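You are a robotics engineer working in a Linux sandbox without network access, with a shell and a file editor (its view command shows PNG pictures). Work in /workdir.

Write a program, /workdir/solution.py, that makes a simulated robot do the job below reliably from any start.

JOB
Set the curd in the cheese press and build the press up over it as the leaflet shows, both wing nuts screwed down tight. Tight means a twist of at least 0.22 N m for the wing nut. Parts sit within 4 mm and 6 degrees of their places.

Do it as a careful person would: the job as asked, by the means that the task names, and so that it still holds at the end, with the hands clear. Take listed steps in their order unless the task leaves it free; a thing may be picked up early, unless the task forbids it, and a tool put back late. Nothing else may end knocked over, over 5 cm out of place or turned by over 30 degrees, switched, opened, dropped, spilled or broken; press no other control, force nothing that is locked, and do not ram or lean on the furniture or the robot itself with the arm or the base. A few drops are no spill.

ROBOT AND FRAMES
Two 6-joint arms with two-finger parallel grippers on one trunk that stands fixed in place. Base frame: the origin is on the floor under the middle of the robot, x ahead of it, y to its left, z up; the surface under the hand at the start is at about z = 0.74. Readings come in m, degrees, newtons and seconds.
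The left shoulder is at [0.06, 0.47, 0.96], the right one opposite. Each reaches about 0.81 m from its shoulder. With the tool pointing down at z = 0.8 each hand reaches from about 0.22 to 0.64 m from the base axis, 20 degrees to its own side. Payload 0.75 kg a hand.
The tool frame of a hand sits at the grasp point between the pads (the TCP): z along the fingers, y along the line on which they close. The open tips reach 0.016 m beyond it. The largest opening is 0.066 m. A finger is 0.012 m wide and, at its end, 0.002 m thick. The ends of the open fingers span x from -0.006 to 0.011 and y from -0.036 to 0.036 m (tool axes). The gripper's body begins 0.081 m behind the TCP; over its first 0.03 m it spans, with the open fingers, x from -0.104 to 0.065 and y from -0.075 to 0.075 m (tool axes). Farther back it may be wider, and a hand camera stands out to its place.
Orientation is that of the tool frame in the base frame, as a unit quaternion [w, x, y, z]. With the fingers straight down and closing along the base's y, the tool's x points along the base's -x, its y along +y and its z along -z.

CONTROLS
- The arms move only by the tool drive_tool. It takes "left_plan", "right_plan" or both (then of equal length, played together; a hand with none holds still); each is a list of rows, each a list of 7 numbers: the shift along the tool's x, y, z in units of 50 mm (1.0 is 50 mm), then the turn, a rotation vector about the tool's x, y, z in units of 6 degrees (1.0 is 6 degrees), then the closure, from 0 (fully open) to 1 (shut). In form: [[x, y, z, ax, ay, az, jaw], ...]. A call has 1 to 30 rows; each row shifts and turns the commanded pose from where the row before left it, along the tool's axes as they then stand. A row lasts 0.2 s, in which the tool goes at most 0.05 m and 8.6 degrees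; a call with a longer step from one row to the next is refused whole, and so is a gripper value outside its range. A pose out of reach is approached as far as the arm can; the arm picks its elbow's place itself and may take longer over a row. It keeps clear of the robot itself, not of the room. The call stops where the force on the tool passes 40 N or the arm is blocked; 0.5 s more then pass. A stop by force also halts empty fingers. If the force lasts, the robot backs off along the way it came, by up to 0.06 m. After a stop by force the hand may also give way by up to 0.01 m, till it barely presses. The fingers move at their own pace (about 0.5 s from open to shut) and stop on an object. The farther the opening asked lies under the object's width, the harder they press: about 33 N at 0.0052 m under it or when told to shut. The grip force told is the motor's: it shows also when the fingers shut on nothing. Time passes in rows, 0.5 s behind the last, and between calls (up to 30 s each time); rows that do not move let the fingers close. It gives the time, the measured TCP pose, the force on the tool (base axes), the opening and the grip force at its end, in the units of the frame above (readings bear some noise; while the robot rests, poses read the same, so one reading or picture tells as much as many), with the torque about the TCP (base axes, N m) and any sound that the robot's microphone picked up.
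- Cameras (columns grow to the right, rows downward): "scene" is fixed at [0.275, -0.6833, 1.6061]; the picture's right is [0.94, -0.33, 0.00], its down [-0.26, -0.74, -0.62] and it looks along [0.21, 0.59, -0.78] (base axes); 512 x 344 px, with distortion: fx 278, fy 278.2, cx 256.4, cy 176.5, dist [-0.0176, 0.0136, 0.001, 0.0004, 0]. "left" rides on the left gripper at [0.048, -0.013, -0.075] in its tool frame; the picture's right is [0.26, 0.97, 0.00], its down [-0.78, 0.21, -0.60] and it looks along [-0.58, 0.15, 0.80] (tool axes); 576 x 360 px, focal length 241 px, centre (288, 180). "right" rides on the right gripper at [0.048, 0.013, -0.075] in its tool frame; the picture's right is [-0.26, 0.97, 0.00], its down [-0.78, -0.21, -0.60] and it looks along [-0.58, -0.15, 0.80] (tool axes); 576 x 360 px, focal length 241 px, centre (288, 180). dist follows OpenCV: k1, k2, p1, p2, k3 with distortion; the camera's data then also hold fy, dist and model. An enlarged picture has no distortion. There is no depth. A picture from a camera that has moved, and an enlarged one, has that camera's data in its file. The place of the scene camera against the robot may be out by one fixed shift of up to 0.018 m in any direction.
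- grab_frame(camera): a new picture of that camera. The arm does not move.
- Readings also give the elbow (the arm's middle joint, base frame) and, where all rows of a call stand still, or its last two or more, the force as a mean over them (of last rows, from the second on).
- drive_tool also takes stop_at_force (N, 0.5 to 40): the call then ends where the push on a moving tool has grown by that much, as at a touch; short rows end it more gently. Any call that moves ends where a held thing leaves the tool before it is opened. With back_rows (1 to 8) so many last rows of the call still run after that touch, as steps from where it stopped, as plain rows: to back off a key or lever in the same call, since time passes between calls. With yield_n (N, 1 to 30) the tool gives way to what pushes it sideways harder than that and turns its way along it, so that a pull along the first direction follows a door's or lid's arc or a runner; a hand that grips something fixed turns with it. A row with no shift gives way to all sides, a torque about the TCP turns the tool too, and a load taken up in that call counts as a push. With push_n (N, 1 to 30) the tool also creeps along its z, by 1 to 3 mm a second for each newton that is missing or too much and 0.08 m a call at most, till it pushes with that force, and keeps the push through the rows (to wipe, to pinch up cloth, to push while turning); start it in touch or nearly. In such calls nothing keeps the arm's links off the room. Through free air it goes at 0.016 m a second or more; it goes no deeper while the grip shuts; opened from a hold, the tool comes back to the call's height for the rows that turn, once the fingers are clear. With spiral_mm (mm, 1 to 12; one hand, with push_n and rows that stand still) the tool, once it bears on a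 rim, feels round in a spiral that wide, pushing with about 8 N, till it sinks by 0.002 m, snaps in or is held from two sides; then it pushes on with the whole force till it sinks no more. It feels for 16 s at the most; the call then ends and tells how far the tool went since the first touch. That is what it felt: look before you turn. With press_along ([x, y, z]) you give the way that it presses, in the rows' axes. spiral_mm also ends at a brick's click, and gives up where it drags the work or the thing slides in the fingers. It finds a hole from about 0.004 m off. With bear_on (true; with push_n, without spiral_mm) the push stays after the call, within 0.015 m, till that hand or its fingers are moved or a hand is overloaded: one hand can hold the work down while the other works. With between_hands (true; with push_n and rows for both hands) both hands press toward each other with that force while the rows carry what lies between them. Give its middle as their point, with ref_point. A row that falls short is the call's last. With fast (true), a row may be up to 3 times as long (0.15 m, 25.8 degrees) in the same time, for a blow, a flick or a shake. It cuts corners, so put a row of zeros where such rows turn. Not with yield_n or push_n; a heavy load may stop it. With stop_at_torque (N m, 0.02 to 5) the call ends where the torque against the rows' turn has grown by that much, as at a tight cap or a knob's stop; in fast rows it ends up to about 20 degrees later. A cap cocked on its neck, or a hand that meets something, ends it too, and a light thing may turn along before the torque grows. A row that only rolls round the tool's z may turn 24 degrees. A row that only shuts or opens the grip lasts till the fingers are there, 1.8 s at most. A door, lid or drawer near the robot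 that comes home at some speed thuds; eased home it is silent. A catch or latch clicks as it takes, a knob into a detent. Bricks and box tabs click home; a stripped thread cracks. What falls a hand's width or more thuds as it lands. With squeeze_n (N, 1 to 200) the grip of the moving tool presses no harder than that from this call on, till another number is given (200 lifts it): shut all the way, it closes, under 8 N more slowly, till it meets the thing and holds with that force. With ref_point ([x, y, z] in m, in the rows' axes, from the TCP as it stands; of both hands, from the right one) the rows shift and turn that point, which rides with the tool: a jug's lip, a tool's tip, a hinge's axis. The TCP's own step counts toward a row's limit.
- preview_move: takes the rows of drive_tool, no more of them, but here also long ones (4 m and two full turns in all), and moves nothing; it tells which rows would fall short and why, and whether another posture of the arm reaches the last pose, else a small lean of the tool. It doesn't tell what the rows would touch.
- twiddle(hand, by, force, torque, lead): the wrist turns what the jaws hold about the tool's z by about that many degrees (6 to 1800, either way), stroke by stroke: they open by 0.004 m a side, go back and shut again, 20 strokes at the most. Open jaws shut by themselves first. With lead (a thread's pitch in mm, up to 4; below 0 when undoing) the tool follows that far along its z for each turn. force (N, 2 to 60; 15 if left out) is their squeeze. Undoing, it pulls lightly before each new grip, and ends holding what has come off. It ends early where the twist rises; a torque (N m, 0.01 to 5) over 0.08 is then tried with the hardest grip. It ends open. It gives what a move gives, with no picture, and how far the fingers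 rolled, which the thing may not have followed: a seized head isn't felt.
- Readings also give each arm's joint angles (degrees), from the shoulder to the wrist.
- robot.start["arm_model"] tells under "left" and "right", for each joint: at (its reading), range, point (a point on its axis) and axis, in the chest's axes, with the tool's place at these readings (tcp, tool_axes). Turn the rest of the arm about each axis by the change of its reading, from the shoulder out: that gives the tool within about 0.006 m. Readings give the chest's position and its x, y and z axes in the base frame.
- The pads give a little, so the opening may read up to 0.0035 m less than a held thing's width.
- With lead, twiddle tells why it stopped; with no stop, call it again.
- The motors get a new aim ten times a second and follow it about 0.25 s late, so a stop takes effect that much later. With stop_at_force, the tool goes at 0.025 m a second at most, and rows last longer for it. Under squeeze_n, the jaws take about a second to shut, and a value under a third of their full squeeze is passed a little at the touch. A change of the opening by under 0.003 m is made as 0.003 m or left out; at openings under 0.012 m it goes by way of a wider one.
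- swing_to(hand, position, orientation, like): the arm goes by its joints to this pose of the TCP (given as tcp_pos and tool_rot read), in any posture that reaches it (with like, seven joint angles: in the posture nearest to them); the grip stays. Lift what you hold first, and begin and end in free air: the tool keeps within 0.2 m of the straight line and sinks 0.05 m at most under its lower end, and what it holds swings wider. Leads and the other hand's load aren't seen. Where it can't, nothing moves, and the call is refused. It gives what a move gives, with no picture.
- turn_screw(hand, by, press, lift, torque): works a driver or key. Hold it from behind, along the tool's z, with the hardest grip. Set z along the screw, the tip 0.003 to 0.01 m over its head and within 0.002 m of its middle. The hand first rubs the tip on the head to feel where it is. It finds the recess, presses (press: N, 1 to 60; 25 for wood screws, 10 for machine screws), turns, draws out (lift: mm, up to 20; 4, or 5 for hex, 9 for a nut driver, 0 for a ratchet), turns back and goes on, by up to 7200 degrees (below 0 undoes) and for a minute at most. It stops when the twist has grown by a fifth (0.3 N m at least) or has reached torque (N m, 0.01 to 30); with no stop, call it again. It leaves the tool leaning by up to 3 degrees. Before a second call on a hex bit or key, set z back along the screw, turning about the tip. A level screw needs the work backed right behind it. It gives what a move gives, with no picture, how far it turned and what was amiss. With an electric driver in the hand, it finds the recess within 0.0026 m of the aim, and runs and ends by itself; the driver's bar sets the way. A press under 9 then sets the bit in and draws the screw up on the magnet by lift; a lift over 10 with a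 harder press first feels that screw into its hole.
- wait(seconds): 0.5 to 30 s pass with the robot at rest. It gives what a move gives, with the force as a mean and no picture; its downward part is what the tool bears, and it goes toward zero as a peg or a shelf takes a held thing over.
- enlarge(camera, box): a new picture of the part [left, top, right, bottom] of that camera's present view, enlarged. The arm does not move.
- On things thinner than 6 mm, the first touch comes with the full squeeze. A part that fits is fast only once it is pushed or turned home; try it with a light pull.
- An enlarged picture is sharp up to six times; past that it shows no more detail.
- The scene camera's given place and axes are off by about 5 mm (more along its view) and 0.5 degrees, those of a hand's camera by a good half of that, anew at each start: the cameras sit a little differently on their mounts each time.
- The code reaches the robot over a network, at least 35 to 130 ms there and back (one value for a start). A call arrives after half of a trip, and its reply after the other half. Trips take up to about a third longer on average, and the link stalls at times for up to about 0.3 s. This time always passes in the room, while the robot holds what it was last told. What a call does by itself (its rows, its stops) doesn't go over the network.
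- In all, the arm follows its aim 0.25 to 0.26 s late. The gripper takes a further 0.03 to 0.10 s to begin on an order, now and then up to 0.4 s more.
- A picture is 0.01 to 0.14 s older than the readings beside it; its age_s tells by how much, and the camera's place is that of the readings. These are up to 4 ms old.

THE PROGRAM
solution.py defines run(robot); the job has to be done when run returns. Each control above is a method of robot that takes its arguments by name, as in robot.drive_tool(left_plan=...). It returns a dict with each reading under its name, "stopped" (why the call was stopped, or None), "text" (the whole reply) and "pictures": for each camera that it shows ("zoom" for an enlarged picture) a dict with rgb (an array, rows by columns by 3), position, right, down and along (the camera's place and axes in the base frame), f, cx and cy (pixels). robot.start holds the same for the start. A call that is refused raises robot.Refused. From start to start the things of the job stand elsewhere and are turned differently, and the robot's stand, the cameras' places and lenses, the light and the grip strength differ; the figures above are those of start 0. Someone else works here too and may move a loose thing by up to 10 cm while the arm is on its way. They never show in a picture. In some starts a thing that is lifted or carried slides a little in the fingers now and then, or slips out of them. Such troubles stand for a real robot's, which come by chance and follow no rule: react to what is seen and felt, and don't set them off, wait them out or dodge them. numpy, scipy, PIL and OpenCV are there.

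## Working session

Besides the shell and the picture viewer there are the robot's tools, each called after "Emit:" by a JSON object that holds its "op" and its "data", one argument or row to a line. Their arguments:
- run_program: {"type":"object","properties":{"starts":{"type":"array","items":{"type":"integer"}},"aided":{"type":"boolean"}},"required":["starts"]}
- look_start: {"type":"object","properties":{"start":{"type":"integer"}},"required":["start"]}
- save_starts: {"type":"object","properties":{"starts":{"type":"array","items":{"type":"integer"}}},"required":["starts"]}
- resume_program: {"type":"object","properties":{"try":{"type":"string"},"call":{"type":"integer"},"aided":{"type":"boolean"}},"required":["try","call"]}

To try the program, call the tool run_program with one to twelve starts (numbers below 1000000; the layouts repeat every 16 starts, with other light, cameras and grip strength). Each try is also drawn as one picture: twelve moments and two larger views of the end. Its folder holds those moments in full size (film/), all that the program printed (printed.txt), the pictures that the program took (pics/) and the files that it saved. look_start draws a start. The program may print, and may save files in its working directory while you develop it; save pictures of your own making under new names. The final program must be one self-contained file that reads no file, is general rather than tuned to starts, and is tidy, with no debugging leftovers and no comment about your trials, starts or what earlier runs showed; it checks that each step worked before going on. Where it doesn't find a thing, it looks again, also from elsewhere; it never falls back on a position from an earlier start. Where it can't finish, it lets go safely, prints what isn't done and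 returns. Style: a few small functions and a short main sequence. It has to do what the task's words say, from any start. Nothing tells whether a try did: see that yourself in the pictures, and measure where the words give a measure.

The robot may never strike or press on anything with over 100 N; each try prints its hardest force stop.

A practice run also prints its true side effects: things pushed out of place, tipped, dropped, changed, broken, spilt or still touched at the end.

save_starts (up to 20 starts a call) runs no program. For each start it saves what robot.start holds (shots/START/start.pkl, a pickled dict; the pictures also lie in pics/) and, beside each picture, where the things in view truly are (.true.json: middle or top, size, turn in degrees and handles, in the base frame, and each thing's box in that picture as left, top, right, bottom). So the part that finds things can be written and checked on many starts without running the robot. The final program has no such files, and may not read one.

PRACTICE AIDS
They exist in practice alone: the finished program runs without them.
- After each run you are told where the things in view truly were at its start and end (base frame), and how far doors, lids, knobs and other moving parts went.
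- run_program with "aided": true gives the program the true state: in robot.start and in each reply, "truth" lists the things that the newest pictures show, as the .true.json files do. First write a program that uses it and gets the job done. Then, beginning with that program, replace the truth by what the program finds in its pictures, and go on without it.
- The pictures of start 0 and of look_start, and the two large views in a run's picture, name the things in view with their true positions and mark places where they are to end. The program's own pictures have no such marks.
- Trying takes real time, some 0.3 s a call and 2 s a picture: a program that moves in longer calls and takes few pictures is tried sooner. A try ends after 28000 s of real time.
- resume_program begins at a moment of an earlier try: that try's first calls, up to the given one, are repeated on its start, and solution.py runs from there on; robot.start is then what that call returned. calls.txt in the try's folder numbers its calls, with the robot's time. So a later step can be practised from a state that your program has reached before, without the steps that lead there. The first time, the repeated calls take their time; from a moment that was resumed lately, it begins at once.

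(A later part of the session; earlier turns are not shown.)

```bash
cd /workdir; cat src/h_move.py src/i_fit.py
```

```text
# ---------------------------------------------------------------- moving and looking

class Bench:
    """The arms and all that is known to stand on the table."""

    def __init__(self, robot):
        self.robot, self.arms, self.things, self.base = robot, [Arm(robot, side) for side in SHOULDERS], [], None
        self.tries = collections.Counter()

    def other(self, arm):
        return self.arms[1 - self.arms.index(arm)]

    def around(self, arm):
        return self.things + self.other(arm).body()

    def all(self, kind):
        return [thing for thing in self.things if thing.kind == kind]

    def keep_above(self, height):
        """Has the arms travel above whatever may stand unseen, up to this height over the table."""
        for arm in self.arms:
            arm.floor = TABLE + height

    def move_press(self, pose):
        """Notes a new pose of the base, and so of all that is fitted to it."""
        motion = on_table(pose) @ inverse(self.base.pose)
        for thing in self.things:
            if thing.fitted:
                thing.pose = motion @ thing.pose


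def on_table(pose):
    return shift(*place_of(pose)[:2], TABLE) @ turn(Z, heading(pose))


def travel(bench, arm, poses):
    """Takes the tool to the first of the poses that has a clear way, the slower the narrower that is. Gives that pose."""
    for pose, margin in itertools.product(poses, (0.03, 0.017, 0.009)):
        way = route(arm, angles_for(arm.shoulder, pose), bench.around(arm), margin)
        if way is not None:
            if not arm.drive(np.repeat(way, 2, axis=0), 1.2 * margin):
                raise Trouble(f"the {arm.side} arm was stopped on its way")
            return pose
    raise Trouble(f"the {arm.side} arm found no clear way")


def raise_hand(arm, rise):
    arm.drive(angles_for(arm.shoulder, np.array([shift(0, 0, part) @ arm.pose for part in np.linspace(0, rise, 6)[1:]])), 0.02)


def park(bench, arm):
    if length(place_of(arm.rest - arm.pose)) > 0.03:
        travel(bench, arm, [arm.rest])


def go(bench, arm, poses):
    """Travels when the other arm has made room."""
    park(bench, bench.other(arm))
    return travel(bench, arm, poses)


def vantages(arm, points, things, distances, slopes, count):
    """Tool poses, unlike each other, from which the camera sees most of the points past the things.
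    It looks down on them from within the given distances and slopes (degrees)."""
    tries = 4000
    slope, compass = np.radians(CHANCE.uniform((slopes[0], 0), (slopes[1], 360), (tries, 2))).T
    along = -np.c_[np.cos(slope) * np.cos(compass), np.cos(slope) * np.sin(compass), np.sin(slope)]
    right, away = unit(np.cross(along, CHANCE.normal(size=(tries, 3)))), CHANCE.uniform(*distances, tries)
    cameras = np.tile(np.eye(4), (tries, 1, 1))
    cameras[:, :3] = np.stack([right, np.cross(along, right), along, points.mean(0) - along * away[:, None]], -1)
    tools = cameras @ inverse(camera_mount(arm.side) @ turn(X, 14))
    angles = angles_for(arm.shoulder, tools)
    costs, chosen = strain(angles) + 2 * away + np.maximum(abs(angles[:, 0]) - 50, 0) / 15, []
    fit = np.flatnonzero(np.isfinite(costs))
    if len(fit):
        covered = screened(things, np.tile(points, (len(fit), 1)), np.repeat(cameras[fit, :3, 3], len(points), 0), MM)
        costs[fit] += np.where(room(arm, angles[fit], things) > 0.04, 6 * covered.reshape(len(fit), -1).mean(1), np.inf)
    while len(chosen) < count and np.isfinite(costs.min()):
        chosen.append(costs.argmin())
        costs += np.exp(-length((angles - angles[chosen[-1]]) / 120) ** 2) + 4 * np.exp(-2 * length(along - along[chosen[-1]]) ** 2)
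    return tools[chosen]


def nearest_arm(bench, point):
    return min(bench.arms, key=lambda arm: length(arm.shoulder - point))


def look(bench, arm, points):
    """An enlarged view of the points."""
    view = arm.view(points)
    view.screens += [STAND, *bench.around(arm)]
    return view


def visit(bench, arm, tools):
    """Takes an empty hand to a vantage, and its fingers out of the camera's way."""
    go(bench, arm, tools)
    if arm.opening < 0.05:
        arm.grip(0.066)


def views_of(bench, *things, margin=0.02):
    """Close views of each of the things from two sides. The first of them is seen best."""
    first, views = things[0], []
    arm, near = nearest_arm(bench, place_of(first.pose)), 0.16 + 0.5 * length(np.subtract(*bounds(first.solids)))
    tools = vantages(arm, points_on(first), without(bench.around(arm), first), (near, near + 0.25), (35, 85), 6)
    for side in (1, 0):
        visit(bench, arm, tools[side::2])
        views += [look(bench, arm, corners_of(thing, margin)) for thing in things[::-1]]
    return views


# ---------------------------------------------------------------- taking and setting down

def tools_for(bench, arm, thing, pose, backs, rise, grip):
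    """The easiest tool poses that have a part in the grip at the pose."""
    around = bench.things if pose is thing.pose else without(bench.things, thing)
    (costs,), (tools,) = holding_costs(arm, thing.kind, pose, backs, rise, around, [grip])
    return tools[np.argsort(costs)[:min(np.isfinite(costs).sum(), 5)]]


def present_grip(arm):
    return Grip(inverse(arm.load[1]), arm.opening, arm.opening + 0.011, 0)


def right_side_up(arm):
    """Takes a spring that is held upside down to be the right way up."""
    thing, held = arm.load
    if thing.pose[2, 2] < -0.9:
        thing.pose, arm.load = thing.pose @ SPRING_FLIP, (thing, held @ SPRING_FLIP)


def carry(bench, arm, pose, depth, rise):
    """Brings the load to rise above a pose or a look-alike of it, in which it can go on down by the depth. Gives that pose."""
    tools = tools_for(bench, arm, arm.load[0], shift(0, 0, -depth) @ pose, NEARLY, depth + rise, present_grip(arm))
    tool = go(bench, arm, shift(0, 0, depth + rise) @ tools)
    right_side_up(arm)
    pose = shift(0, 0, -rise) @ tool @ arm.load[1]
    look_at_load(bench, arm, 1.5, (0, -10, 10))
    return pose


def short_of(thing, tool, back):
    """The tool's pose so far before the one at a part: back along the fingers, but straight above a curved wall."""
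    return shift(0, 0, back) @ tool if thing.kind in ("dish", "hoop") else tool @ shift(0, 0, -back)


def come_near(bench, arm, thing, tools):
    """Brings the hand just short of one of the tool poses at a part, looking at the part on the way. Gives the corrected pose."""
    tool = short_of(thing, go(bench, arm, short_of(thing, tools, BACK)), -BACK)
    for back in (0.02, 0.012):
        score, pose = locate(thing, [thing.pose], [look(bench, arm, corners_of(thing, 0.012))], spread_of(3, 0.7, 0.5, 4))
        if score < 0.8 * LEAST_MATCH[thing.kind]:
            raise lost(thing)
        if thing.kind not in ("bar", "nut"):
            pose = pose @ turn(Z, -step_between(np.eye(4), inverse(thing.pose) @ pose)[5])
        tool, thing.pose = pose @ inverse(thing.pose) @ tool, pose
        arm.settle(short_of(thing, tool, back), 1.5 * MM)
    return tool


def take(bench, arm, thing, grip):
    """Grips a part."""
    arm.grip(grip.opening)
    tool = come_near(bench, arm, thing, tools_for(bench, arm, thing, thing.pose, APPROACH, lift_for(thing, bench.things), grip))
    if not arm.glide([short_of(thing, tool, -MM)], 0.003, learn=0) and length(place_of(tool - arm.pose)) > 6 * MM:
        raise lost(thing, "cannot be reached")
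    off = step_between(np.eye(4), inverse(tool) @ arm.pose) * [1, 0, 1, 0, 1, 0]
    arm.grip(0, squeeze_n=200)
    if not max(grip.width - 5 * MM, 0.8 * MM) < arm.opening < grip.width + 2 * MM:
        let_go(arm, grip.opening, LIFT)
        raise lost(thing, "was missed by the fingers")
    arm.load = thing, inverse(grip.pose @ nudged(np.eye(4), off))
    thing.pose = arm.pose @ arm.load[1]


def lift(bench, arm):
    """Lifts the load clear of what it lay on."""
    thing, goal = arm.load[0], shift(0, 0, lift_for(arm.load[0], bench.things) + 0.005) @ arm.pose
    if not any(arm.glide([goal]) and place_of(goal - arm.pose)[2] < 0.012 for _ in range(3)):
        let_go(arm, present_grip(arm).opening, LIFT)
        raise lost(thing, "does not come free")


def let_go(arm, opening, rise):
    arm.load = None
    arm.grip(opening)
    raise_hand(arm, rise)


def release(bench, arm, rise):
    """Lets go of a part. The fingers open as wide as there is room for, so that it sinks freely."""
    others, openings = without(bench.things, arm.load[0]), np.minimum(arm.opening + np.array([0.03, 0.02]), 0.066)
    roomy = np.isfinite(tool_costs(arm, np.array([arm.pose] * 2), openings + 6 * MM, EXACTLY, rise, others))
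    let_go(arm, max([*openings[roomy], present_grip(arm).opening]), rise)


def set_down(bench, arm, pose):
    """Puts the load on the table."""
    thing, pose = arm.load[0], carry(bench, arm, pose, 0, LIFT)
    arm.settle(shift(0, 0, 6 * MM) @ pose @ inverse(arm.load[1]), 1.5 * MM)
    arm.glide([pose @ inverse(arm.load[1])], 0.003, learn=0)
    release(bench, arm, LIFT)
    thing.pose = pose


def look_at_load(bench, arm, slip, swings=(0,)):
    """Measures how the part has shifted (by about slip, in mm), swung or slid down between the fingers. Gives its match."""
    thing, axes, pads = arm.load[0], arm.pose[:3, :3], arm.pose @ shift(0.0037, 0, 0.012)
    shifts, spins = axes * [slip, 0.4, slip] * MM, axes * [1, 5, 1]
    spread = np.block([[shifts, np.cross(np.radians(spins.T), place_of(thing.pose - pads)).T], [0 * spins, spins]])
    guesses = [shift(0, 0, -sunk * slip * MM) @ pads @ turn(Y, swing) @ inverse(pads) @ thing.pose
               for sunk in (0, 2.5, 5) for swing in swings]
    score, pose = locate(thing, guesses, [look(bench, arm, corners_of(thing, 0.01))], spread)
    if score > 0.25:
        thing.pose, arm.load = pose, (thing, inverse(arm.pose) @ pose)
    return score


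# ---------------------------------------------------------------- building the press

# A part's place on the base (mm): along the rods' line, the height of its foot, how much higher that may be,
# and the height at which it meets its guide. The rods thicken at the ledge, where parts may catch.
Step = collections.namedtuple("Step", "kind x foot slack entry guide")
STEPS = [Step("dish", 0, 26, 3, 35, "base"), Step("hoop", 0, 30, 2.5, 35, "dish"), Step("follower", 0, 78, 4, 105, "hoop"),
         Step("block", 0, 92, 4, 110, "follower"), Step("bar", 0, 137, 8, ROD_TOP, "base"),
         *(Step("spring", x, 155, 8, ROD_TOP, "base") for x in (ROD_X, -ROD_X)), Step("bar", 0, 195, 6, ROD_TOP, "base"),
         *(Step("washer", x, 213, 6, ROD_TOP, "base") for x in (ROD_X, -ROD_X)),
         *(Step("nut", x, 223, 4, ROD_TOP, "base") for x in (ROD_X, -ROD_X))]
HOVER, PECK, LEDGE = 20, 7, 206
LEEWAY = np.array([1.5 * MM, 1.5 * MM, 0, 0, 0, 0.8])


def at_height(bench, step, height):
    """The part's pose on its way to its place, with its foot at the height (mm). It uses its play to keep to the middle."""
    guide = bench.all(step.guide)[0].pose
    spot = apply(guide, step.x * MM * X) + np.clip(place_of(bench.base.pose - guide), -0.6 * MM, 0.6 * MM)
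    return shift(*spot[:2], TABLE + height * MM) @ turn(Z, heading(bench.base.pose))


def safely_in(step):
    """The height (mm) from which a part finds its place by itself."""
    return max(step.foot, LEDGE - PECK if step.foot < LEDGE < step.entry else step.entry - 10)


def foot_height(thing):
    """How high (mm) the highest point of an upright part's foot is."""
    low, high = bounds(thing.solids)
    middle = (low + high) / 2
    return (apply(thing.pose, middle)[2] - middle[2] + length(thing.pose[2, :2] * high[:2]) - TABLE) / MM


def peepholes(bench, arm, points):
    """Two choices of tool poses, near the present one, from which the camera looks down on the points past the load."""
    (thing, held), across = arm.load, (0, -0.02, 0.02, -0.04, 0.04, -0.07, 0.07)
    poses = np.array([shift(*by) @ arm.pose for by in itertools.product(across, across, (0, 0.02, 0.045))])
    angles, sights = angles_for(arm.shoulder, poses), unit((poses @ camera_mount(arm.side))[:, :3, 3] - points.mean(0))
    costs = 0.2 * strain(angles) + np.where(room(arm, angles, bench.things) > 0.01, 0, np.inf)
    costs += 6 * length(poses[:, :3, 3] - place_of(arm.pose)) - sights[:, 2]
    for index, pose in enumerate(poses):
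        camera = pose @ camera_mount(arm.side)
        eye, local = place_of(camera), apply(inverse(camera), points)
        seen = (abs(FOCAL * local[:, :2]) < 0.45 * FRAME * local[:, 2:]).all(1)
        seen &= ~hidden(thing.solids, pose @ held, points, eye, 3 * MM) & ~hidden(fingers(arm.opening), pose, points, eye, 3 * MM)
        costs[index] -= 3 * seen.mean()
    apart = 2 * np.exp(-(length(sights - sights[costs.argmin()]) / 0.45) ** 2)
    return [poses[np.argsort(choice)[:min(np.isfinite(costs).sum(), 3)]] for choice in (costs + apart, costs)]


def find_mouth(bench, arm, step):
    """Brings the load over its guide and looks at that; a nut's guide is the rod's end together with the washer on it.
    Gives the part's pose where it is to meet the guide."""
    thing, guide, views = arm.load[0], bench.all(step.guide)[0], []
    ignored = [thing, guide]
    if step.kind == "nut":
        guide, ignored = Thing("rod's end", at_height(bench, step, 0)), ignored + bench.all("washer")
    mouth = carry(bench, arm, at_height(bench, step, step.entry), (step.entry - safely_in(step)) * MM, HOVER * MM)
    points = apply(guide.pose, outer_points(guide.kind))
    points = points[gaps(points[:, None], 0, [Thing(thing.kind, mouth)]) < 0.022]
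    points = points[gaps(points[:, None], 0, without(bench.things, *ignored)) > 0]
    for tools in peepholes(bench, arm, points):
        go(bench, arm, tools)
        views.append(look(bench, arm, np.r_[points + 8 * MM, points - 8 * MM]))
        views[-1].screens = [copy.copy(thing), *without(views[-1].screens, *ignored)]
    score, pose = locate(guide, [guide.pose], views, spread_of(2.5, 1, 0.01, 0.01 if step.x else 0.3))
    if score < 0.2:
        raise Trouble(f"the {guide.kind} is not where it was")
    mouth = pose @ inverse(guide.pose) @ mouth
    go(bench, arm, [shift(0, 0, HOVER * MM) @ mouth @ inverse(arm.load[1])])
    if look_at_load(bench, arm, 1) < 0.25:
        raise Trouble(f"the {thing.kind} is not to be seen in the hand")
    return mouth


def holding_at(arm, pose):
    """The tool's pose that has the load at the pose; at the end of the arm's reach, with the load leaning a little."""
    axis = unit(np.cross(place_of(pose) - arm.shoulder, Z))
    tools = np.array([nudged(pose, np.r_[0, 0, 0, lean * axis]) @ inverse(arm.load[1]) for lean in range(12)])
    return tools[np.minimum(angles_for(arm.shoulder, tools)[:, 2], 15).argmax()]


def toward_rod(mouth, before, after):
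    """The mouth, corrected by how a part has tipped on it: the rod stands under the side that has risen."""
    risen = np.cross(Z, step_between(before, after)[3:])
    beyond = place_of(after - mouth) @ unit(risen) + 1.5 * MM
    return shift(*unit(risen) * np.clip(beyond, 0, 1.5 * MM) * (length(risen) > 2.5)) @ mouth


def seat(bench, arm, step, mouth):
    """Works the load down its guide as far as the hand has room. Where it binds, it is pushed harder.
    Where it catches, it is lifted and tried a little off the middle of the play that it has shown."""
    def tool_at(level):
        return holding_at(arm, nudged(shift(0, 0, (level - step.entry) * MM) @ mouth, wanted + lead))

    def middle():
        return (np.min(offs[-8:], 0) + np.max(offs[-8:], 0)) / 2 if offs else 0

    thing, lead, offs, bias = arm.load[0], np.zeros(6), [], (place_of(mouth)[2] - TABLE) / MM - step.entry
    others, height = without(bench.things, thing), min(foot_height(thing), step.entry)
    inside = height < step.entry
    for peck in range(30):
        wanted, push = middle() + CHANCE.normal(0, (0.7 if offs else min(0.1 * peck, 0.8 if step.kind == "bar" else 1.3)) * LEEWAY), PECK
        if inside:
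            arm.glide([tool_at(height + 4)], 0.003, learn=0)
        else:
            arm.settle(tool_at(step.entry + 4))
        while push <= 4 * PECK:
            before = min(height, step.entry)
            tool = tool_at(max(before - PECK * (step.entry > LEDGE > before + 5), step.foot + 4) - push)
            if before < safely_in(step) + 3 and np.isinf(tool_costs(arm, tool[None], present_grip(arm).opening, EXACTLY, 0, others)):
                return
            stuck, unswung = not arm.glide([tool], 0.003, learn=0), thing.pose
            look_at_load(bench, arm, 0.5)
            height, off = foot_height(thing) - bias, step_between(mouth, thing.pose) * (LEEWAY > 0)
            if height < step.foot + step.slack + 0.1 * peck:
                return
            inside = height < step.entry - (14 if step.kind == "spring" else 3.5)
            if inside and step.kind == "spring" and length(off[:2]) > 8 * MM:
                raise Trouble("the spring went down beside its rod")
            lead = np.clip(lead - 0.4 * (off - wanted), -LEEWAY, LEEWAY)
            if stuck or not inside or -4 < height - LEDGE < 2.5:
                push = np.inf if stuck or height > before - 1.2 else push
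            elif height > before - 2.5:
                push += PECK
            if inside:
                offs.append(off)
                wanted = middle()
            elif step.kind == "washer":
                mouth = toward_rod(mouth, unswung, thing.pose)
    if not inside:
        raise Trouble(f"the {thing.kind} did not go in")


def sight_on_press(bench, thing, guesses):
    """Measures the press anew, and a part on it."""
    views, before = views_of(bench, thing, bench.base), bench.base.pose
    score, pose = locate(bench.base, [before], views[::2], spread_of(3, 1, 0.01, 1.5))
    if score < 0.25:
        raise Trouble("the base is not where it was")
    score, seen = locate(thing, pose @ inverse(before) @ guesses, views[1::2], spread_of(1.5, 2, 2, 6))
    bench.move_press(pose)
    if score < max(0.9 * LEAST_MATCH[thing.kind], 0.3):
        raise lost(thing, "is not to be seen on the press")
    thing.pose = on_table(pose) @ inverse(pose) @ seen


def on_guide(bench, step, thing, height, leeway):
    """Whether a part is upright on the step's guide, with its foot below the height and within the leeway of its line (mm)."""
    off = length((place_of(thing.pose) - apply(bench.base.pose, step.x * MM * X))[:2])
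    return off < leeway * MM and tilt(thing.pose) < 12 and step.foot - 6 < foot_height(thing) < height


def sits(bench, step, thing):
    return on_guide(bench, step, thing, step.foot + step.slack + 0.5, 4)


def upright(thing, height):
    """The part's pose if it stood upright where it is, with its foot at the height (mm)."""
    return shift(*place_of(thing.pose)[:2], TABLE + height * MM) @ turn(Z, heading(thing.pose))


def check_seat(bench, thing, step):
    """Makes sure that a part that has been let go sits in its place."""
    heights = np.r_[np.arange(step.foot, foot_height(thing) + 5, 8), foot_height(thing)]
    over = at_height(bench, step, 0) @ turn(Z, heading(thing.pose) - heading(bench.base.pose))
    thing.pose, thing.lost = shift(0, 0, step.foot * MM) @ over, False
    sight_on_press(bench, thing, np.array([shift(0, 0, height * MM) @ over for height in heights]))
    if not sits(bench, step, thing):
        raise Trouble(f"the {thing.kind} does not sit in its place")
    thing.pose, thing.fitted = upright(thing, step.foot), True


def plan_step(bench, step):
    """The part to take for a step, the arm and the grip for it, and where to put it first; None if into its place."""
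    goal, across = at_height(bench, step, safely_in(step)), at_height(bench, step._replace(x=-step.x), safely_in(step))
    loose = [thing for thing in bench.all(step.kind) if not thing.fitted]
    for thing in sorted(loose, key=lambda thing: length(place_of(thing.pose - goal)) - 0.9 * length(place_of(thing.pose - across))):
        move = next_move(bench.arms, thing, goal, (step.entry - safely_in(step) + HOVER) * MM, bench.things, bench.tries[step])
        if move:
            bench.tries[step] += 1
            return thing, *move
    if step.kind in SIDE_GRIPS and tilt(thing.pose) > 45:
        tip_over(bench, thing)
    elif step.kind == "bar":
        drag_bar(bench, thing)
    raise lost(thing, "lies where no hand can take it to its place")


def put_on(bench, arm, step, mouth, skew=np.zeros(3)):
    """Puts the load on its guide, which the arm finds off by the skew, and sees that it sits. It may also get there by slipping.
    What stands under the bars has play, and is drawn to the base's middle."""
    thing = arm.load[0]
    try:
        seat(bench, arm, step, mouth)
        if step.kind in ("follower", "block"):
            arm.settle(shift(*(place_of(bench.base.pose - thing.pose) + skew)[:2]) @ arm.pose)
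        release(bench, arm, max(step.entry + HOVER - foot_height(thing), HOVER) * MM)
    except Trouble:
        if arm.load:
            raise
        let_go(arm, arm.opening + 0.012, (step.entry + HOVER - foot_height(thing)) * MM)
    check_seat(bench, thing, step)


def fit_part(bench, step):
    """Takes a part to its place on the press, by way of the table if the grip has to change."""
    for thing in bench.all(step.kind):
        if not thing.fitted and sits(bench, step, thing):
            return check_seat(bench, thing, step)
    for _ in range(5):
        thing, arm, grip, stopover = plan_step(bench, step)
        begun = on_guide(bench, step, thing, step.entry - 8, 4 if step.x else 6)
        take(bench, arm, thing, grip)
        if begun and stopover is None:
            right_side_up(arm)
            return put_on(bench, arm, step, upright(thing, step.entry))
        lift(bench, arm)
        if stopover is None:
            mouth = find_mouth(bench, arm, step)
            return put_on(bench, arm, step, mouth, place_of(mouth - at_height(bench, step, 0)))
        set_down(bench, arm, stopover)
        if not examine(bench, thing):
            raise lost(thing)
    raise Trouble(f"the {step.kind} does not come to lie so that it can be taken to its place")
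```

```bash
cd /workdir; grep -n "PLAN washer" runs/046_start68/log.txt | head -3; awk '/PLAN washer/{f=1} f' runs/046_start68/log.txt | cut -c1-200 | head -230
```

```text
356:PLAN washer [ 580. -247.   16.] tilt 0 yaw -0 right lean 40 [-5.  0. 13.] final call 713
400:PLAN washer [ 583. -302.   16.] tilt 0 yaw 0 right lean 40 [-5.  0. 13.] final call 804
486:PLAN washer [ 588. -284.   16.] tilt 0 yaw 0 right lean 40 [-5.  0. 13.] final call 937
PLAN washer [ 580. -247.   16.] tilt 0 yaw -0 right lean 40 [-5.  0. 13.] final call 713
  o207 washer match 0.47 step [ 0.02 -5.06 -0.53  0.06  0.01 -0.  ] call 717
  o208 washer match 0.53 step [-0.48  0.08 -0.25 -0.04  0.08  0.01] call 721
  o209 washer match 0.51 step [ 0.27  0.58  1.14 -1.62  1.   -0.04] call 729
  o211 base match 0.40 step [ 0.7  -4.13  1.39  0.    0.   -0.  ] call 733
  o212 washer match 0.59 step [-0.    0.09 -0.06 -0.63  0.3  -0.  ] call 735
  mouth [ 0.7  -4.13  1.39] q [63. 51. 40. -5. 48.  7.]
  o213 washer match 0.61 step [ 0.09  0.22 -0.91 -8.55  5.26  0.02] call 739
  sink 238.3 [ 1.8   2.35 -7.57  4.64 -0.27] F [2.6 4.2 8.8] m 0.61 o213 call 739
  o214 washer match 0.65 step [-0.05  0.04 -0.01 -0.73  0.29  0.  ] call 744
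  sink 236.0 [ 0.12  1.46  0.23 -0.24  0.31] F [0.4 1.9 5.7] m 0.65 o214 call 744
  o215 washer match 0.63 step [-0.05  0.05 -0.02 -0.6   0.17  0.  ] call 748
  sink 236.0 [ 0.25 -0.16  0.25 -0.48  0.02] F [1.9 2.3 6.3] m 0.63 o215 call 748
  o216 washer match 0.62 step [-0.05  0.03 -0.06 -1.01  0.4   0.01] call 751
  sink 235.5 [-0.21 -0.05 -0.09 -0.27 -0.  ] F [2.3 2.8 6.8] m 0.62 o216 call 751
  o217 washer match 0.64 step [-0.04  0.04 -0.01 -0.22 -0.    0.  ] call 754
  sink 235.7 [-0.18 -0.81  0.63 -0.47  0.54] F [-0.7  2.5  5.1] m 0.64 o217 call 754
  o218 washer match 0.67 step [-0.03  0.03 -0.01 -0.23  0.1   0.01] call 757
  sink 235.7 [-0.53 -1.45  0.56 -0.14  0.59] F [-0.7  1.8  4.6] m 0.67 o218 call 757
  o219 washer match 0.65 step [-0.02  0.02 -0.01 -0.06  0.04  0.  ] call 762
  sink 235.7 [-1.03 -0.81  0.65 -0.36  0.9 ] F [1.  0.6 5.8] m 0.65 o219 call 762
  o220 washer match 0.62 step [-0.02  0.03 -0.   -0.19  0.1   0.01] call 766
  sink 235.6 [-0.99 -1.89  0.51 -0.04  0.85] F [0.5 1.5 4.6] m 0.62 o220 call 766
  o221 washer match 0.63 step [-0.01  0.01 -0.01 -0.15  0.07  0.  ] call 770
  sink 235.4 [-0.37  0.72  0.71 -0.25  0.84] F [-1.4 -3.2  3.8] m 0.63 o221 call 770
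  o222 washer match 0.63 step [-0.02  0.02 -0.03 -0.29  0.21  0.01] call 773
  sink 235.5 [-0.1   1.35  0.33  0.15  0.23] F [1.6 0.5 5.4] m 0.63 o222 call 773
  o223 washer match 0.67 step [-0.02  0.02 -0.02 -0.16  0.15  0.01] call 776
  sink 235.6 [-1.66 -0.56  0.68 -0.1   0.19] F [2.7 3.2 4.1] m 0.67 o223 call 776
  o224 washer match 0.66 step [-0.02  0.01 -0.04 -0.52  0.37  0.01] call 779
  sink 235.2 [ 3.57 -1.47  0.12  0.14 -0.48] F [-3.5 -5.9  2.4] m 0.66 o224 call 779
  o225 washer match 0.72 step [-0.01 -0.02 -0.99 -3.83  2.65  0.04] call 783
  sink 235.0 [ 1.69 -1.65 -3.01  2.03 -1.8 ] F [1.1 0.8 5.9] m 0.72 o225 call 783
TROUBLE the right arm cannot go straight there call 784 in ['fit_part', 'put_on', 'seat', 'glide']
  o226 washer match 0.59 step [ 0.18 -0.02  0.22  0.12  0.37 -0.06] call 787
  o228 washer match 0.37 step [ 7.07 -3.14 -4.18  1.18 -2.72 -0.87] call 799
  o0 picked washer ['0.84(367,-304,-2)', '0.84(367,-304,-2)', '0.47(368,-304,8)', '0.43(372,-310,4)', '0.21(375,-317,14)']
  close washer [ 360. -300.    8.] -> ['washer 1.87 [ 367. -304.   -0.] tilt 0 yaw 0'] call 799
  examined washer True [ 367. -304.   -0.] tilt 0 yaw 0 moved [ 8. -4. -7.] call 799
  o230 base match 0.65 step [-0.66  0.19  0.67 -0.11 -0.11 -0.02] call 804
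  o0 picked base ['0.55(369,41,1)', '0.36(372,52,-3)', '0.32(375,33,-3)', '0.17(371,147,1)', '0.07(462,35,2)']
  close base [370.  41. 118.] -> ['base 1.84 [369.  41.   1.] tilt 0 yaw 89'] call 804
  examined base True [369.  41.   0.] tilt 0 yaw 89 moved [-1.  0.  0.] call 804
SURVEY errors leaflet ?, board ?, washer 219, washer 3, nut 3, nut 1 call 804 t 1263
PLAN washer [ 583. -302.   16.] tilt 0 yaw 0 right lean 40 [-5.  0. 13.] final call 804
  o231 washer match 0.53 step [-0.27 -4.59 -0.49  0.05  0.04 -0.  ] call 808
  o232 washer match 0.44 step [-0.17 -1.1  -0.26  0.03 -0.03 -0.  ] call 813
TROUBLE the washer was missed by the fingers call 819 in ['persist', 'fit_part', 'take', 'lost']
  o234 base match 0.66 step [-0.41  0.45  1.95  0.18 -0.24  0.06] call 825
  o0 picked base ['0.59(369,41,2)', '0.35(374,33,-5)', '0.12(261,44,2)', '0.11(396,85,0)', '0.05(357,157,-1)']
  close base [369.  41. 118.] -> ['base 1.90 [368.  41.   2.] tilt 0 yaw 89'] call 825
  examined base True [368.  41.   0.] tilt 0 yaw 89 moved [-0.  0.  0.] call 825
  o236 board match 0.67 step [ 1.73  0.19 -3.86  0.37  0.47  0.28] call 831
  o0 picked board ['0.68(556,-228,-4)', '0.37(555,-206,-4)', '0.33(558,-254,-4)', '0.32(559,-269,-4)', '0.15(490,-300,0)']
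  close board [ 555. -228.   11.] -> ['board 1.93 [ 556. -228.    0.] tilt 0 yaw -87'] call 831
  examined board True [ 556. -228.    0.] tilt 0 yaw -87 moved [2. 0. 0.] call 831
  o0 picked washer ['0.75(583,-284,16)', '0.40(462,-404,0)', '0.34(460,-401,8)', '0.34(577,-249,16)', '0.33(459,-397,16)']
  o238 washer match 0.39 step [ 3.71  2.39 -4.1  -2.2  -0.26  0.01] call 841
  o0 picked washer ['0.42(586,-280,14)', '0.38(585,-286,12)', '0.34(584,-285,16)', '0.19(588,-285,8)', '0.15(580,-250,12)']
  o0 picked spring ['0.12(606,-267,13)', '0.12(586,-328,8)', '0.09(591,-328,-0)', '0.08(572,-238,17)', '0.08(567,-294,16)']
  o0 picked nut ['0.27(601,-277,15)', '0.25(602,-277,20)', '0.19(588,-262,14)', '0.15(581,-292,18)', '0.09(587,-284,0)']
  close washer [ 583. -284.   17.] -> ['washer 0.94 [ 586. -280.   16.] tilt 38 yaw 133'] call 841
  o240 washer match 0.14 step [-0.63  0.11 -0.07 -0.2   0.29  0.  ] call 845
  o0 picked washer ['0.18(464,-398,7)', '0.15(454,-382,9)', '0.15(462,-399,4)', '0.12(461,-399,1)', '0.08(462,-406,2)']
  o0 picked spring ['0.14(466,-399,-0)', '0.10(448,-394,7)', '0.10(462,-382,4)', '0.10(459,-400,-1)', '0.08(451,-395,9)']
  o0 picked nut ['0.12(456,-384,8)', '0.12(459,-400,9)', '0.11(462,-398,16)', '0.07(458,-402,0)', '0.07(453,-385,7)']
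  close washer [ 462. -404.    2.] -> ['spring 0.49 [ 466. -399.   -0.] tilt 0 yaw 0'] call 845
  o242 nut match 0.09 step [ 3.28  0.02  0.57 -0.79  2.25 -5.03] call 849
  o0 picked washer ['0.47(585,-285,11)', '0.38(584,-285,16)', '0.36(585,-279,14)', '0.20(591,-248,13)', '0.00(587,-283,7)']
  o0 picked spring ['0.16(603,-272,14)', '0.13(581,-290,-0)', '0.13(611,-271,3)', '0.10(574,-243,16)', '0.10(577,-256,-1)']
  o0 picked nut ['0.30(601,-273,24)', '0.30(601,-276,15)', '0.25(604,-276,19)', '0.17(575,-274,15)', '0.11(581,-287,15)']
  close nut [ 580. -305.   26.] -> ['washer 1.04 [ 585. -285.   13.] tilt 22 yaw 83'] call 849
  o244 nut match 0.11 step [-4.55 -0.7  -0.75  3.5  -2.17 -2.6 ] call 853
  o0 picked washer ['0.51(588,-284,11)', '0.43(588,-284,11)', '0.40(588,-283,16)', '0.29(580,-284,17)', '0.24(587,-286,8)']
  o0 picked spring ['0.17(593,-286,13)', '0.10(557,-286,7)', '0.08(590,-287,-0)', '0.07(593,-304,-1)', '0.03(599,-261,16)']
  o0 picked nut ['0.16(597,-273,15)', '0.10(587,-305,9)', '0.07(577,-249,8)', '0.07(587,-284,-1)', '0.03(587,-305,0)']
  close nut [ 575. -250.   26.] -> ['washer 1.13 [ 588. -284.   16.] tilt 0 yaw 0'] call 853
  o246 nut match 0.13 step [  2.56 -10.54   0.66   2.14  -1.02  -3.95] call 857
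  o0 picked washer ['0.16(574,-611,4)', '0.14(606,-609,8)', '0.13(499,-621,8)', '0.13(577,-617,-0)', '0.12(565,-617,-1)']
  o0 picked spring ['0.23(522,-628,-1)', '0.22(563,-622,-0)', '0.21(556,-609,-0)', '0.18(501,-625,-1)', '0.15(544,-617,-1)']
  o0 picked nut ['0.19(503,-628,9)', '0.18(504,-626,7)', '0.17(499,-604,8)', '0.16(536,-607,0)', '0.15(598,-605,16)']
  close nut [ 555. -595.   10.] -> ['spring 0.81 [ 522. -628.   -1.] tilt 0 yaw 0'] call 857
  o248 nut match 0.05 step [ 1.73 -7.63 -0.32  3.46 -1.6  -4.96] call 861
  o0 picked washer ['0.19(661,-611,-1)', '0.18(574,-611,1)', '0.17(659,-608,4)', '0.16(658,-605,8)', '0.16(633,-612,0)']
  o0 picked spring ['0.26(609,-608,0)', '0.25(586,-606,0)', '0.22(572,-615,1)', '0.16(600,-620,0)', '0.16(620,-621,-1)']
  o0 picked nut ['0.19(637,-601,15)', '0.18(573,-602,15)', '0.16(641,-596,9)', '0.15(570,-604,11)', '0.13(610,-607,-1)']
  close nut [ 615. -590.   10.] -> ['spring 0.90 [ 609. -608.   -3.] tilt 0 yaw 0'] call 861
  o250 nut match 0.12 step [ 6.98  0.12 -0.59  0.15  0.32 -2.47] call 865
  o0 picked washer ['0.40(584,-285,14)', '0.39(584,-284,16)', '0.29(586,-300,21)', '0.19(586,-292,17)', '0.00(587,-283,0)']
  o0 picked spring ['0.19(591,-327,7)', '0.14(582,-302,8)', '0.14(542,-355,4)', '0.12(580,-291,-0)', '0.08(590,-317,2)']
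  o0 picked nut ['0.22(599,-285,21)', '0.21(607,-286,20)', '0.18(601,-298,20)', '0.18(606,-299,18)', '0.17(604,-305,23)']
  close nut [ 595. -330.   18.] -> ['washer 0.89 [ 584. -285.   16.] tilt 0 yaw -0'] call 865
  o0 picked washer ['0.75(583,-284,16)', '0.38(459,-401,8)', '0.36(433,-391,0)', '0.35(577,-249,16)', '0.34(461,-400,-0)']
  o252 nut match 0.11 step [-4.02  0.08 -0.59 -3.92  0.56 -3.21] call 875
  o0 picked washer ['0.18(461,-613,-0)', '0.16(411,-613,-0)', '0.15(462,-612,4)', '0.15(410,-611,4)', '0.15(461,-612,8)']
  o0 picked spring ['0.19(413,-608,-0)', '0.18(457,-609,-1)', '0.15(433,-609,0)', '0.11(483,-609,-2)', '0.08(458,-584,0)']
  o0 picked nut ['0.17(467,-603,16)', '0.17(470,-596,7)', '0.16(470,-596,9)', '0.15(467,-600,12)', '0.13(482,-605,0)']
  close nut [ 455. -595.   10.] -> ['spring 0.66 [ 413. -608.   -3.] tilt 0 yaw -0'] call 875
  o254 nut match 0.09 step [ 6.3   5.92 -0.59  0.01  1.18  6.19] call 879
  o0 picked washer ['0.14(465,-609,1)', '0.13(464,-608,3)', '0.11(527,-616,6)', '0.10(488,-620,0)', '0.09(531,-619,4)']
  o0 picked spring ['0.15(486,-624,-2)', '0.15(542,-629,-1)', '0.15(487,-606,-0)', '0.12(471,-618,-1)', '0.10(525,-588,7)']
  o0 picked nut ['0.19(491,-597,8)', '0.16(487,-600,12)', '0.13(544,-612,8)', '0.13(493,-597,18)', '0.12(486,-622,1)']
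  close nut [ 500. -595.   10.] -> ['spring 0.53 [ 486. -624.   -3.] tilt 0 yaw 0'] call 879
  o256 nut match 0.09 step [-3.99 -4.23 -0.15  1.71 -0.09 -5.04] call 883
  o0 picked washer ['0.16(758,-588,6)', '0.14(772,-622,-1)', '0.13(737,-603,7)', '0.13(738,-606,4)', '0.12(765,-590,6)']
  o0 picked spring ['0.15(741,-606,-1)', '0.14(766,-614,-1)', '0.13(760,-593,1)', '0.05(696,-632,9)', '0.04(831,-594,8)']
  o0 picked nut ['0.16(753,-598,17)', '0.15(761,-603,7)', '0.15(753,-604,11)', '0.12(753,-598,14)', '0.09(742,-603,-3)']
  close nut [ 765. -585.   10.] -> ['spring 0.51 [ 741. -606.   -3.] tilt 0 yaw 0'] call 883
  o258 washer match 0.18 step [ 0.56 -0.37 -1.39 -1.37 -0.81 -0.  ] call 887
  o0 picked washer ['0.14(434,-393,-2)', '0.12(433,-385,12)', '0.11(451,-385,9)', '0.10(434,-392,3)', '0.08(460,-408,-0)']
  o0 picked spring ['0.11(435,-385,-0)', '0.09(457,-395,-1)', '0.07(423,-371,-1)', '0.07(431,-388,5)', '0.06(455,-384,-1)']
  o0 picked nut ['0.13(460,-397,15)', '0.09(454,-391,15)', '0.07(451,-381,0)', '0.06(431,-387,0)', '0.05(438,-413,-0)']
  close washer [ 433. -391.    2.] -> ['washer 0.39 [ 434. -391.   -1.] tilt 0 yaw 0'] call 887
  o0 picked washer ['0.75(583,-284,16)', '0.42(433,-390,8)', '0.39(577,-248,16)', '0.35(461,-400,0)', '0.30(509,-28,0)']
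  o260 nut match 0.12 step [-2.54  4.46  0.15 -3.1   1.15  4.12] call 929
  o0 picked washer ['0.50(585,-285,11)', '0.42(584,-283,16)', '0.39(584,-283,17)', '0.19(587,-292,16)', '0.18(587,-286,8)']
  o0 picked spring ['0.10(587,-280,-1)', '0.09(615,-274,6)', '0.09(610,-277,5)', '0.09(581,-249,-1)', '0.07(618,-272,18)']
  o0 picked nut ['0.19(602,-297,18)', '0.13(602,-300,23)', '0.12(601,-277,20)', '0.09(601,-280,9)', '0.08(582,-286,-1)']
  close nut [ 590. -270.   18.] -> ['washer 1.10 [ 585. -285.   13.] tilt 22 yaw 83'] call 929
  o262 nut match 0.13 step [ 7.74  7.01  0.84 -4.52  2.05 -0.33] call 933
  o0 picked washer ['0.15(762,-616,8)', '0.14(760,-608,5)', '0.13(760,-611,0)', '0.12(759,-608,8)', '0.11(719,-611,0)']
  o0 picked spring ['0.12(750,-600,-1)', '0.11(758,-616,1)', '0.11(736,-605,-1)', '0.10(696,-592,8)', '0.06(725,-636,10)']
  o0 picked nut ['0.14(734,-600,14)', '0.13(764,-632,12)', '0.12(750,-625,12)', '0.10(795,-601,-0)', '0.10(763,-605,7)']
  close nut [ 740. -610.   10.] -> ['spring 0.41 [ 750. -600.   -3.] tilt 0 yaw 0'] call 933
  o264 nut match 0.10 step [-1.17 -7.9  -0.02 -0.21 -2.42 -3.34] call 937
  o0 picked washer ['0.20(431,-608,5)', '0.20(435,-607,9)', '0.18(389,-609,2)', '0.15(409,-623,-0)', '0.13(436,-610,-1)']
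  o0 picked spring ['0.17(411,-617,-0)', '0.15(429,-612,0)', '0.15(326,-621,-0)', '0.12(440,-624,0)', '0.12(424,-591,1)']
  o0 picked nut ['0.19(427,-599,13)', '0.19(386,-598,13)', '0.17(424,-598,15)', '0.17(390,-596,11)', '0.10(409,-600,0)']
  close nut [ 385. -605.   10.] -> ['spring 0.59 [ 411. -617.   -3.] tilt 0 yaw 0'] call 937
SURVEY errors leaflet ?, board ?, washer 218, nut 3, nut 1, washer 17 call 937 t 1556
PLAN washer [ 588. -284.   16.] tilt 0 yaw 0 right lean 40 [-5.  0. 13.] final call 937
  o265 washer match 0.17 step [-3.49 -7.95 -0.71  0.01  0.    0.  ] call 940
TROUBLE the washer is not where it was call 940 in ['fit_part', 'take', 'come_near', 'lost']
  o267 base match 0.69 step [ 1.04 -0.25  1.56 -0.04  0.05  0.01] call 946
  o0 picked base ['0.66(370,41,2)', '0.54(372,38,-4)', '0.17(438,38,-0)', '0.06(540,37,-0)', '0.05(565,40,-1)']
  close base [368.  41. 118.] -> ['base 1.98 [370.  41.   2.] tilt 0 yaw 89'] call 946
  examined base True [370.  41.   0.] tilt 0 yaw 89 moved [ 1. -0.  0.] call 946
  o269 board match 0.64 step [ 0.27  0.25 -3.81 -0.03  0.    0.05] call 953
  o0 picked board ['0.63(557,-228,-4)', '0.42(559,-266,-4)', '0.39(558,-258,-4)', '0.23(564,-312,0)', '0.08(408,-233,1)']
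  close board [ 556. -228.   11.] -> ['board 1.84 [ 557. -228.    0.] tilt 0 yaw -87'] call 953
  examined board True [ 557. -228.    0.] tilt 0 yaw -87 moved [0. 0. 0.] call 953
  o0 picked washer ['0.75(584,-284,16)', '0.40(521,-332,-0)', '0.30(578,-249,16)', '0.26(582,-300,16)', '0.17(519,-332,8)']
  o271 washer match 0.42 step [-0.77 -0.48 -2.12 -9.96 -0.42  0.08] call 963
  o0 picked washer ['0.44(585,-285,11)', '0.31(583,-282,17)', '0.30(581,-284,17)', '0.21(586,-291,15)', '0.00(585,-284,9)']
  o0 picked spring ['0.13(569,-286,-1)', '0.13(597,-282,11)', '0.08(620,-321,18)', '0.06(618,-269,20)', '0.04(587,-306,7)']
  o0 picked nut ['0.11(589,-283,28)', '0.10(588,-302,10)', '0.07(581,-264,2)', '0.07(580,-285,8)', '0.06(584,-288,1)']
  close washer [ 584. -284.   17.] -> ['washer 0.99 [ 585. -285.   13.] tilt 23 yaw 96'] call 963
  o273 nut match 0.09 step [ 1.31  4.23  0.07 -0.91  0.96  6.18] call 967
  o0 picked washer ['0.47(584,-284,15)', '0.44(585,-284,15)', '0.34(588,-294,19)', '0.23(587,-292,14)', '0.00(586,-284,7)']
  o0 picked spring ['0.13(615,-299,4)', '0.11(590,-311,17)', '0.11(578,-312,18)', '0.09(586,-288,9)', '0.08(584,-281,-0)']
  o0 picked nut ['0.25(598,-285,19)', '0.23(601,-290,19)', '0.22(600,-282,23)', '0.21(604,-298,15)', '0.21(604,-292,23)']
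  close nut [ 580. -305.   26.] -> ['washer 1.04 [ 584. -284.   16.] tilt 0 yaw 0'] call 967
  o275 nut match 0.09 step [-5.5  -1.05 -0.08  0.98 -1.85 -1.06] call 971
  o0 picked washer ['0.51(587,-283,10)', '0.47(587,-282,16)', '0.45(587,-281,17)', '0.29(579,-284,17)', '0.24(587,-285,8)']
  o0 picked spring ['0.18(591,-243,10)', '0.13(632,-193,6)', '0.13(587,-245,-2)', '0.11(588,-279,-2)', '0.11(633,-207,4)']
  o0 picked nut ['0.14(560,-282,15)', '0.10(586,-284,0)', '0.07(588,-300,0)', '0.06(580,-280,9)', '0.05(583,-248,8)']
  close nut [ 575. -250.   26.] -> ['washer 1.14 [ 587. -283.   16.] tilt 0 yaw 0'] call 971
  o277 nut match 0.19 step [7.31 1.13 0.34 0.05 8.54 3.49] call 975
  o0 picked washer ['0.46(585,-284,15)', '0.43(586,-284,14)', '0.35(590,-293,19)', '0.00(586,-285,7)', '0.00(589,-285,0)']
  o0 picked spring ['0.10(617,-264,11)', '0.10(605,-326,7)', '0.09(588,-279,0)', '0.08(614,-266,6)', '0.06(593,-305,-2)']
  o0 picked nut ['0.23(606,-293,16)', '0.22(604,-290,19)', '0.20(600,-283,21)', '0.10(586,-284,0)', '0.08(589,-252,10)']
  close nut [ 600. -265.   18.] -> ['washer 1.02 [ 585. -284.   16.] tilt 0 yaw 0'] call 975
  o279 nut match 0.13 step [ 3.12 -3.12  1.86 -1.42  2.56 -1.27] call 979
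  o0 picked washer ['0.54(584,-286,14)', '0.48(582,-287,19)', '0.29(584,-286,14)', '0.00(586,-284,7)', '0.00(589,-281,0)']
  o0 picked spring ['0.15(621,-267,10)', '0.08(588,-314,19)', '0.07(568,-295,16)', '0.07(546,-348,4)', '0.06(616,-260,7)']
  o0 picked nut ['0.18(604,-277,17)', '0.14(602,-280,22)', '0.10(611,-338,15)', '0.09(592,-299,15)', '0.06(582,-286,0)']
  close nut [ 595. -325.   18.] -> ['washer 1.20 [ 584. -286.   13.] tilt 24 yaw 83'] call 979
  o281 nut match 0.09 step [ 2.06  1.26 -0.68 -0.07  0.33 -0.71] call 983
  o0 picked washer ['0.12(581,-141,10)', '0.10(579,-142,15)', '0.09(580,-248,9)', '0.04(577,-137,17)', '0.00(589,-143,0)']
  o0 picked spring ['0.13(614,-256,14)', '0.10(612,-257,16)', '0.08(569,-139,12)', '0.08(602,-266,-0)', '0.07(590,-265,0)']
  o0 picked nut ['0.09(584,-131,23)', '0.08(590,-137,-1)', '0.08(596,-133,9)', '0.07(594,-250,10)', '0.06(601,-140,9)']
  close nut [ 575. -205.   18.] -> ['spring 0.37 [ 614. -256.   14.] tilt 74 yaw -159'] call 983
  o0 picked washer ['0.65(583,-284,16)', '0.32(578,-249,16)', '0.28(429,-392,16)', '0.26(433,-393,8)', '0.26(483,-40,16)']
  o283 nut match 0.00 step [-1.45 -3.95  0.63  0.11 -0.76  0.25] call 993
  o0 picked washer ['0.20(664,-605,8)', '0.19(603,-624,-0)', '0.17(634,-620,0)', '0.17(604,-623,4)', '0.17(633,-626,4)']
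  o0 picked spring ['0.24(618,-607,1)', '0.23(598,-605,-0)', '0.18(606,-621,-1)', '0.16(672,-620,-0)', '0.15(627,-621,-1)']
  o0 picked nut ['0.22(603,-599,8)', '0.21(613,-612,16)', '0.17(604,-598,8)', '0.13(644,-601,14)', '0.12(592,-609,1)']
  close nut [ 640. -585.   10.] -> ['spring 0.84 [ 618. -607.   -3.] tilt 0 yaw 0'] call 993
  o0 picked washer ['0.65(583,-284,16)', '0.40(438,-388,0)', '0.38(487,-31,0)', '0.37(434,-391,8)', '0.33(578,-249,16)']
  o285 washer match 0.25 step [ 2.47 -2.6   0.86  0.94 -0.43 -0.01] call 1035
  o0 picked washer ['0.19(434,-390,8)', '0.16(459,-399,9)', '0.13(459,-399,4)', '0.12(432,-388,-1)', '0.11(461,-401,-1)']
  o0 picked spring ['0.15(448,-391,6)', '0.14(461,-378,4)', '0.10(430,-387,1)', '0.08(453,-380,12)', '0.07(446,-385,2)']
  o0 picked nut ['0.14(440,-388,16)', '0.12(467,-398,14)', '0.11(470,-395,13)', '0.09(463,-398,-0)', '0.09(434,-387,16)']
  close washer [ 438. -388.    2.] -> ['washer 0.55 [ 440. -391.    1.] tilt 0 yaw -0'] call 1035
  o287 nut match 0.09 step [ 7.97  0.01 -0.23  0.01  2.3  -2.51] call 1039
  o0 picked washer ['0.26(485,-30,-1)', '0.23(488,-40,12)', '0.19(485,-33,8)', '0.16(485,-36,8)', '0.14(511,-127,-0)']
  o0 picked spring ['0.15(511,-123,-1)', '0.09(423,-42,30)', '0.08(413,-90,36)', '0.07(421,-67,35)', '0.07(511,-127,8)']
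  o0 picked nut ['0.22(444,-92,33)', '0.22(444,-93,38)', '0.21(445,-92,37)', '0.20(437,-90,38)', '0.18(499,-41,9)']
  close nut [460. -90.  10.] -> ['nut 0.62 [444. -92.  33.] tilt 94 yaw -148'] call 1039
  o289 nut match 0.13 step [ 0.8  -1.7  -0.78  2.2  -0.19 -0.07] call 1043
  o0 picked washer ['0.13(553,-606,9)', '0.13(554,-611,-2)', '0.11(578,-609,-1)', '0.10(578,-614,1)', '0.09(581,-621,-0)']
  o0 picked spring ['0.16(581,-587,10)', '0.14(466,-618,-0)', '0.13(574,-610,-1)', '0.13(580,-625,-1)', '0.07(506,-629,9)']
  o0 picked nut ['0.13(548,-595,12)', '0.12(521,-610,15)', '0.11(559,-619,2)', '0.10(528,-622,14)', '0.10(568,-617,15)']
  close nut [ 525. -595.   10.] -> ['spring 0.45 [ 581. -587.    6.] tilt 59 yaw -101'] call 1043
  o291 nut match 0.08 step [-9.72 -1.02 -0.92  0.51 -2.38 -2.27] call 1047
  o0 picked washer ['0.20(783,-606,4)', '0.19(737,-608,4)', '0.16(770,-602,8)', '0.15(735,-608,9)', '0.14(813,-624,0)']
  o0 picked spring ['0.16(741,-610,0)', '0.15(746,-621,1)', '0.14(704,-607,-2)', '0.13(765,-628,-0)', '0.09(757,-614,5)']
  o0 picked nut ['0.25(746,-601,9)', '0.19(742,-599,15)', '0.19(744,-600,9)', '0.19(743,-600,12)', '0.15(749,-604,12)']
  close nut [ 760. -585.   10.] -> ['nut 0.70 [ 746. -601.    8.] tilt 89 yaw -40'] call 1047
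  o293 washer match 0.21 step [-0.2  -0.13  0.08 -0.26 -0.07  0.  ] call 1051
  o0 picked washer ['0.16(487,-33,0)', '0.16(469,-50,10)', '0.12(438,-67,30)', '0.07(509,-31,-1)', '0.01(455,-70,-0)']
  o0 picked spring ['0.12(470,-45,5)', '0.10(502,-33,7)', '0.10(448,-71,26)', '0.10(472,-53,1)', '0.10(440,-70,25)']
  o0 picked nut ['0.15(478,-48,9)', '0.14(498,-52,9)', '0.12(480,-49,8)', '0.12(480,-49,8)', '0.11(498,-53,9)']
  close washer [487. -31.   2.] -> ['washer 0.47 [486. -31.   6.] tilt 0 yaw 0'] call 1051
SURVEY errors leaflet ?, board ?, washer 219, nut 4, nut 2, washer 16 call 1051 t 1807
PLAN washer [ 584. -286.   13.] tilt 24 yaw 83 right lean 50 [-7.  0. 12.] final call 1051
  o294 washer match 0.62 step [ 2.84 -2.97 -0.15  0.11 -0.05  1.5 ] call 1054
  o295 washer match 0.55 step [-0.28 -0.62 -0.08  0.06 -0.01  0.23] call 1061
TROUBLE the washer was missed by the fingers call 1066 in ['persist', 'fit_part', 'take', 'lost']
  o297 base match 0.67 step [-0.71  0.1   0.72 -0.04 -0.14 -0.14] call 1072
  o0 picked base ['0.63(369,41,1)', '0.54(371,38,-3)', '0.23(385,42,2)', '0.20(370,59,-0)', '0.11(262,45,1)']
  close base [370.  41. 118.] -> ['base 1.90 [369.  41.   1.] tilt 0 yaw 89'] call 1072
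  examined base True [369.  41.   0.] tilt 0 yaw 89 moved [-1.  0.  0.] call 1072
  o299 board match 0.64 step [ 2.26  0.58 -4.12  0.44  0.59  1.49] call 1078
  o0 picked board ['0.64(559,-227,-4)', '0.27(560,-265,0)', '0.21(564,-318,-0)', '0.21(564,-324,0)', '0.02(408,-231,1)']
  close board [ 557. -228.   11.] -> ['board 1.83 [ 559. -227.    0.] tilt 0 yaw -85'] call 1078
  examined board True [ 559. -227.    0.] tilt 0 yaw -85 moved [2. 1. 0.] call 1078
  o0 picked washer ['0.35(587,-300,16)', '0.34(525,-333,-0)', '0.29(460,-400,-0)', '0.25(458,-397,8)', '0.23(582,-248,16)']
  o301 washer match 0.26 step [-1.05  7.29  2.5  -3.48 -0.42 -0.05] call 1088
  o0 picked washer ['0.41(582,-276,12)', '0.39(581,-277,15)', '0.33(584,-277,8)', '0.26(586,-295,21)', '0.20(586,-292,18)']
  o0 picked spring ['0.14(586,-298,8)', '0.12(590,-316,6)', '0.11(615,-269,6)', '0.07(567,-255,8)', '0.06(613,-275,17)']
  o0 picked nut ['0.18(603,-275,19)', '0.18(603,-278,17)', '0.14(609,-319,23)', '0.10(586,-297,17)', '0.09(586,-297,7)']
  close washer [ 587. -300.   18.] -> ['washer 0.92 [ 582. -276.   12.] tilt 16 yaw -120'] call 1088
  o303 nut match 0.12 step [-2.63 -4.03 -1.39 -1.51 -0.97  0.57] call 1092
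  o0 picked washer ['0.41(582,-278,12)', '0.34(580,-278,16)', '0.31(581,-262,17)', '0.28(583,-277,8)', '0.00(587,-276,0)']
  o0 picked spring ['0.13(605,-252,16)', '0.10(575,-284,20)', '0.09(581,-273,8)', '0.06(567,-283,2)', '0.06(566,-286,9)']
  o0 picked nut ['0.17(600,-265,16)', '0.15(595,-264,16)', '0.14(603,-269,23)', '0.12(574,-256,18)', '0.09(577,-254,9)']
  close nut [ 585. -285.   18.] -> ['washer 0.90 [ 582. -278.   11.] tilt 13 yaw 144'] call 1092
  o305 nut match 0.12 step [-0.19 -4.37 -0.23 -1.1  -3.22  4.65] call 1096
  o0 picked washer ['0.44(584,-269,12)', '0.43(582,-278,12)', '0.42(584,-268,13)', '0.39(584,-278,12)', '0.37(583,-278,14)']
```

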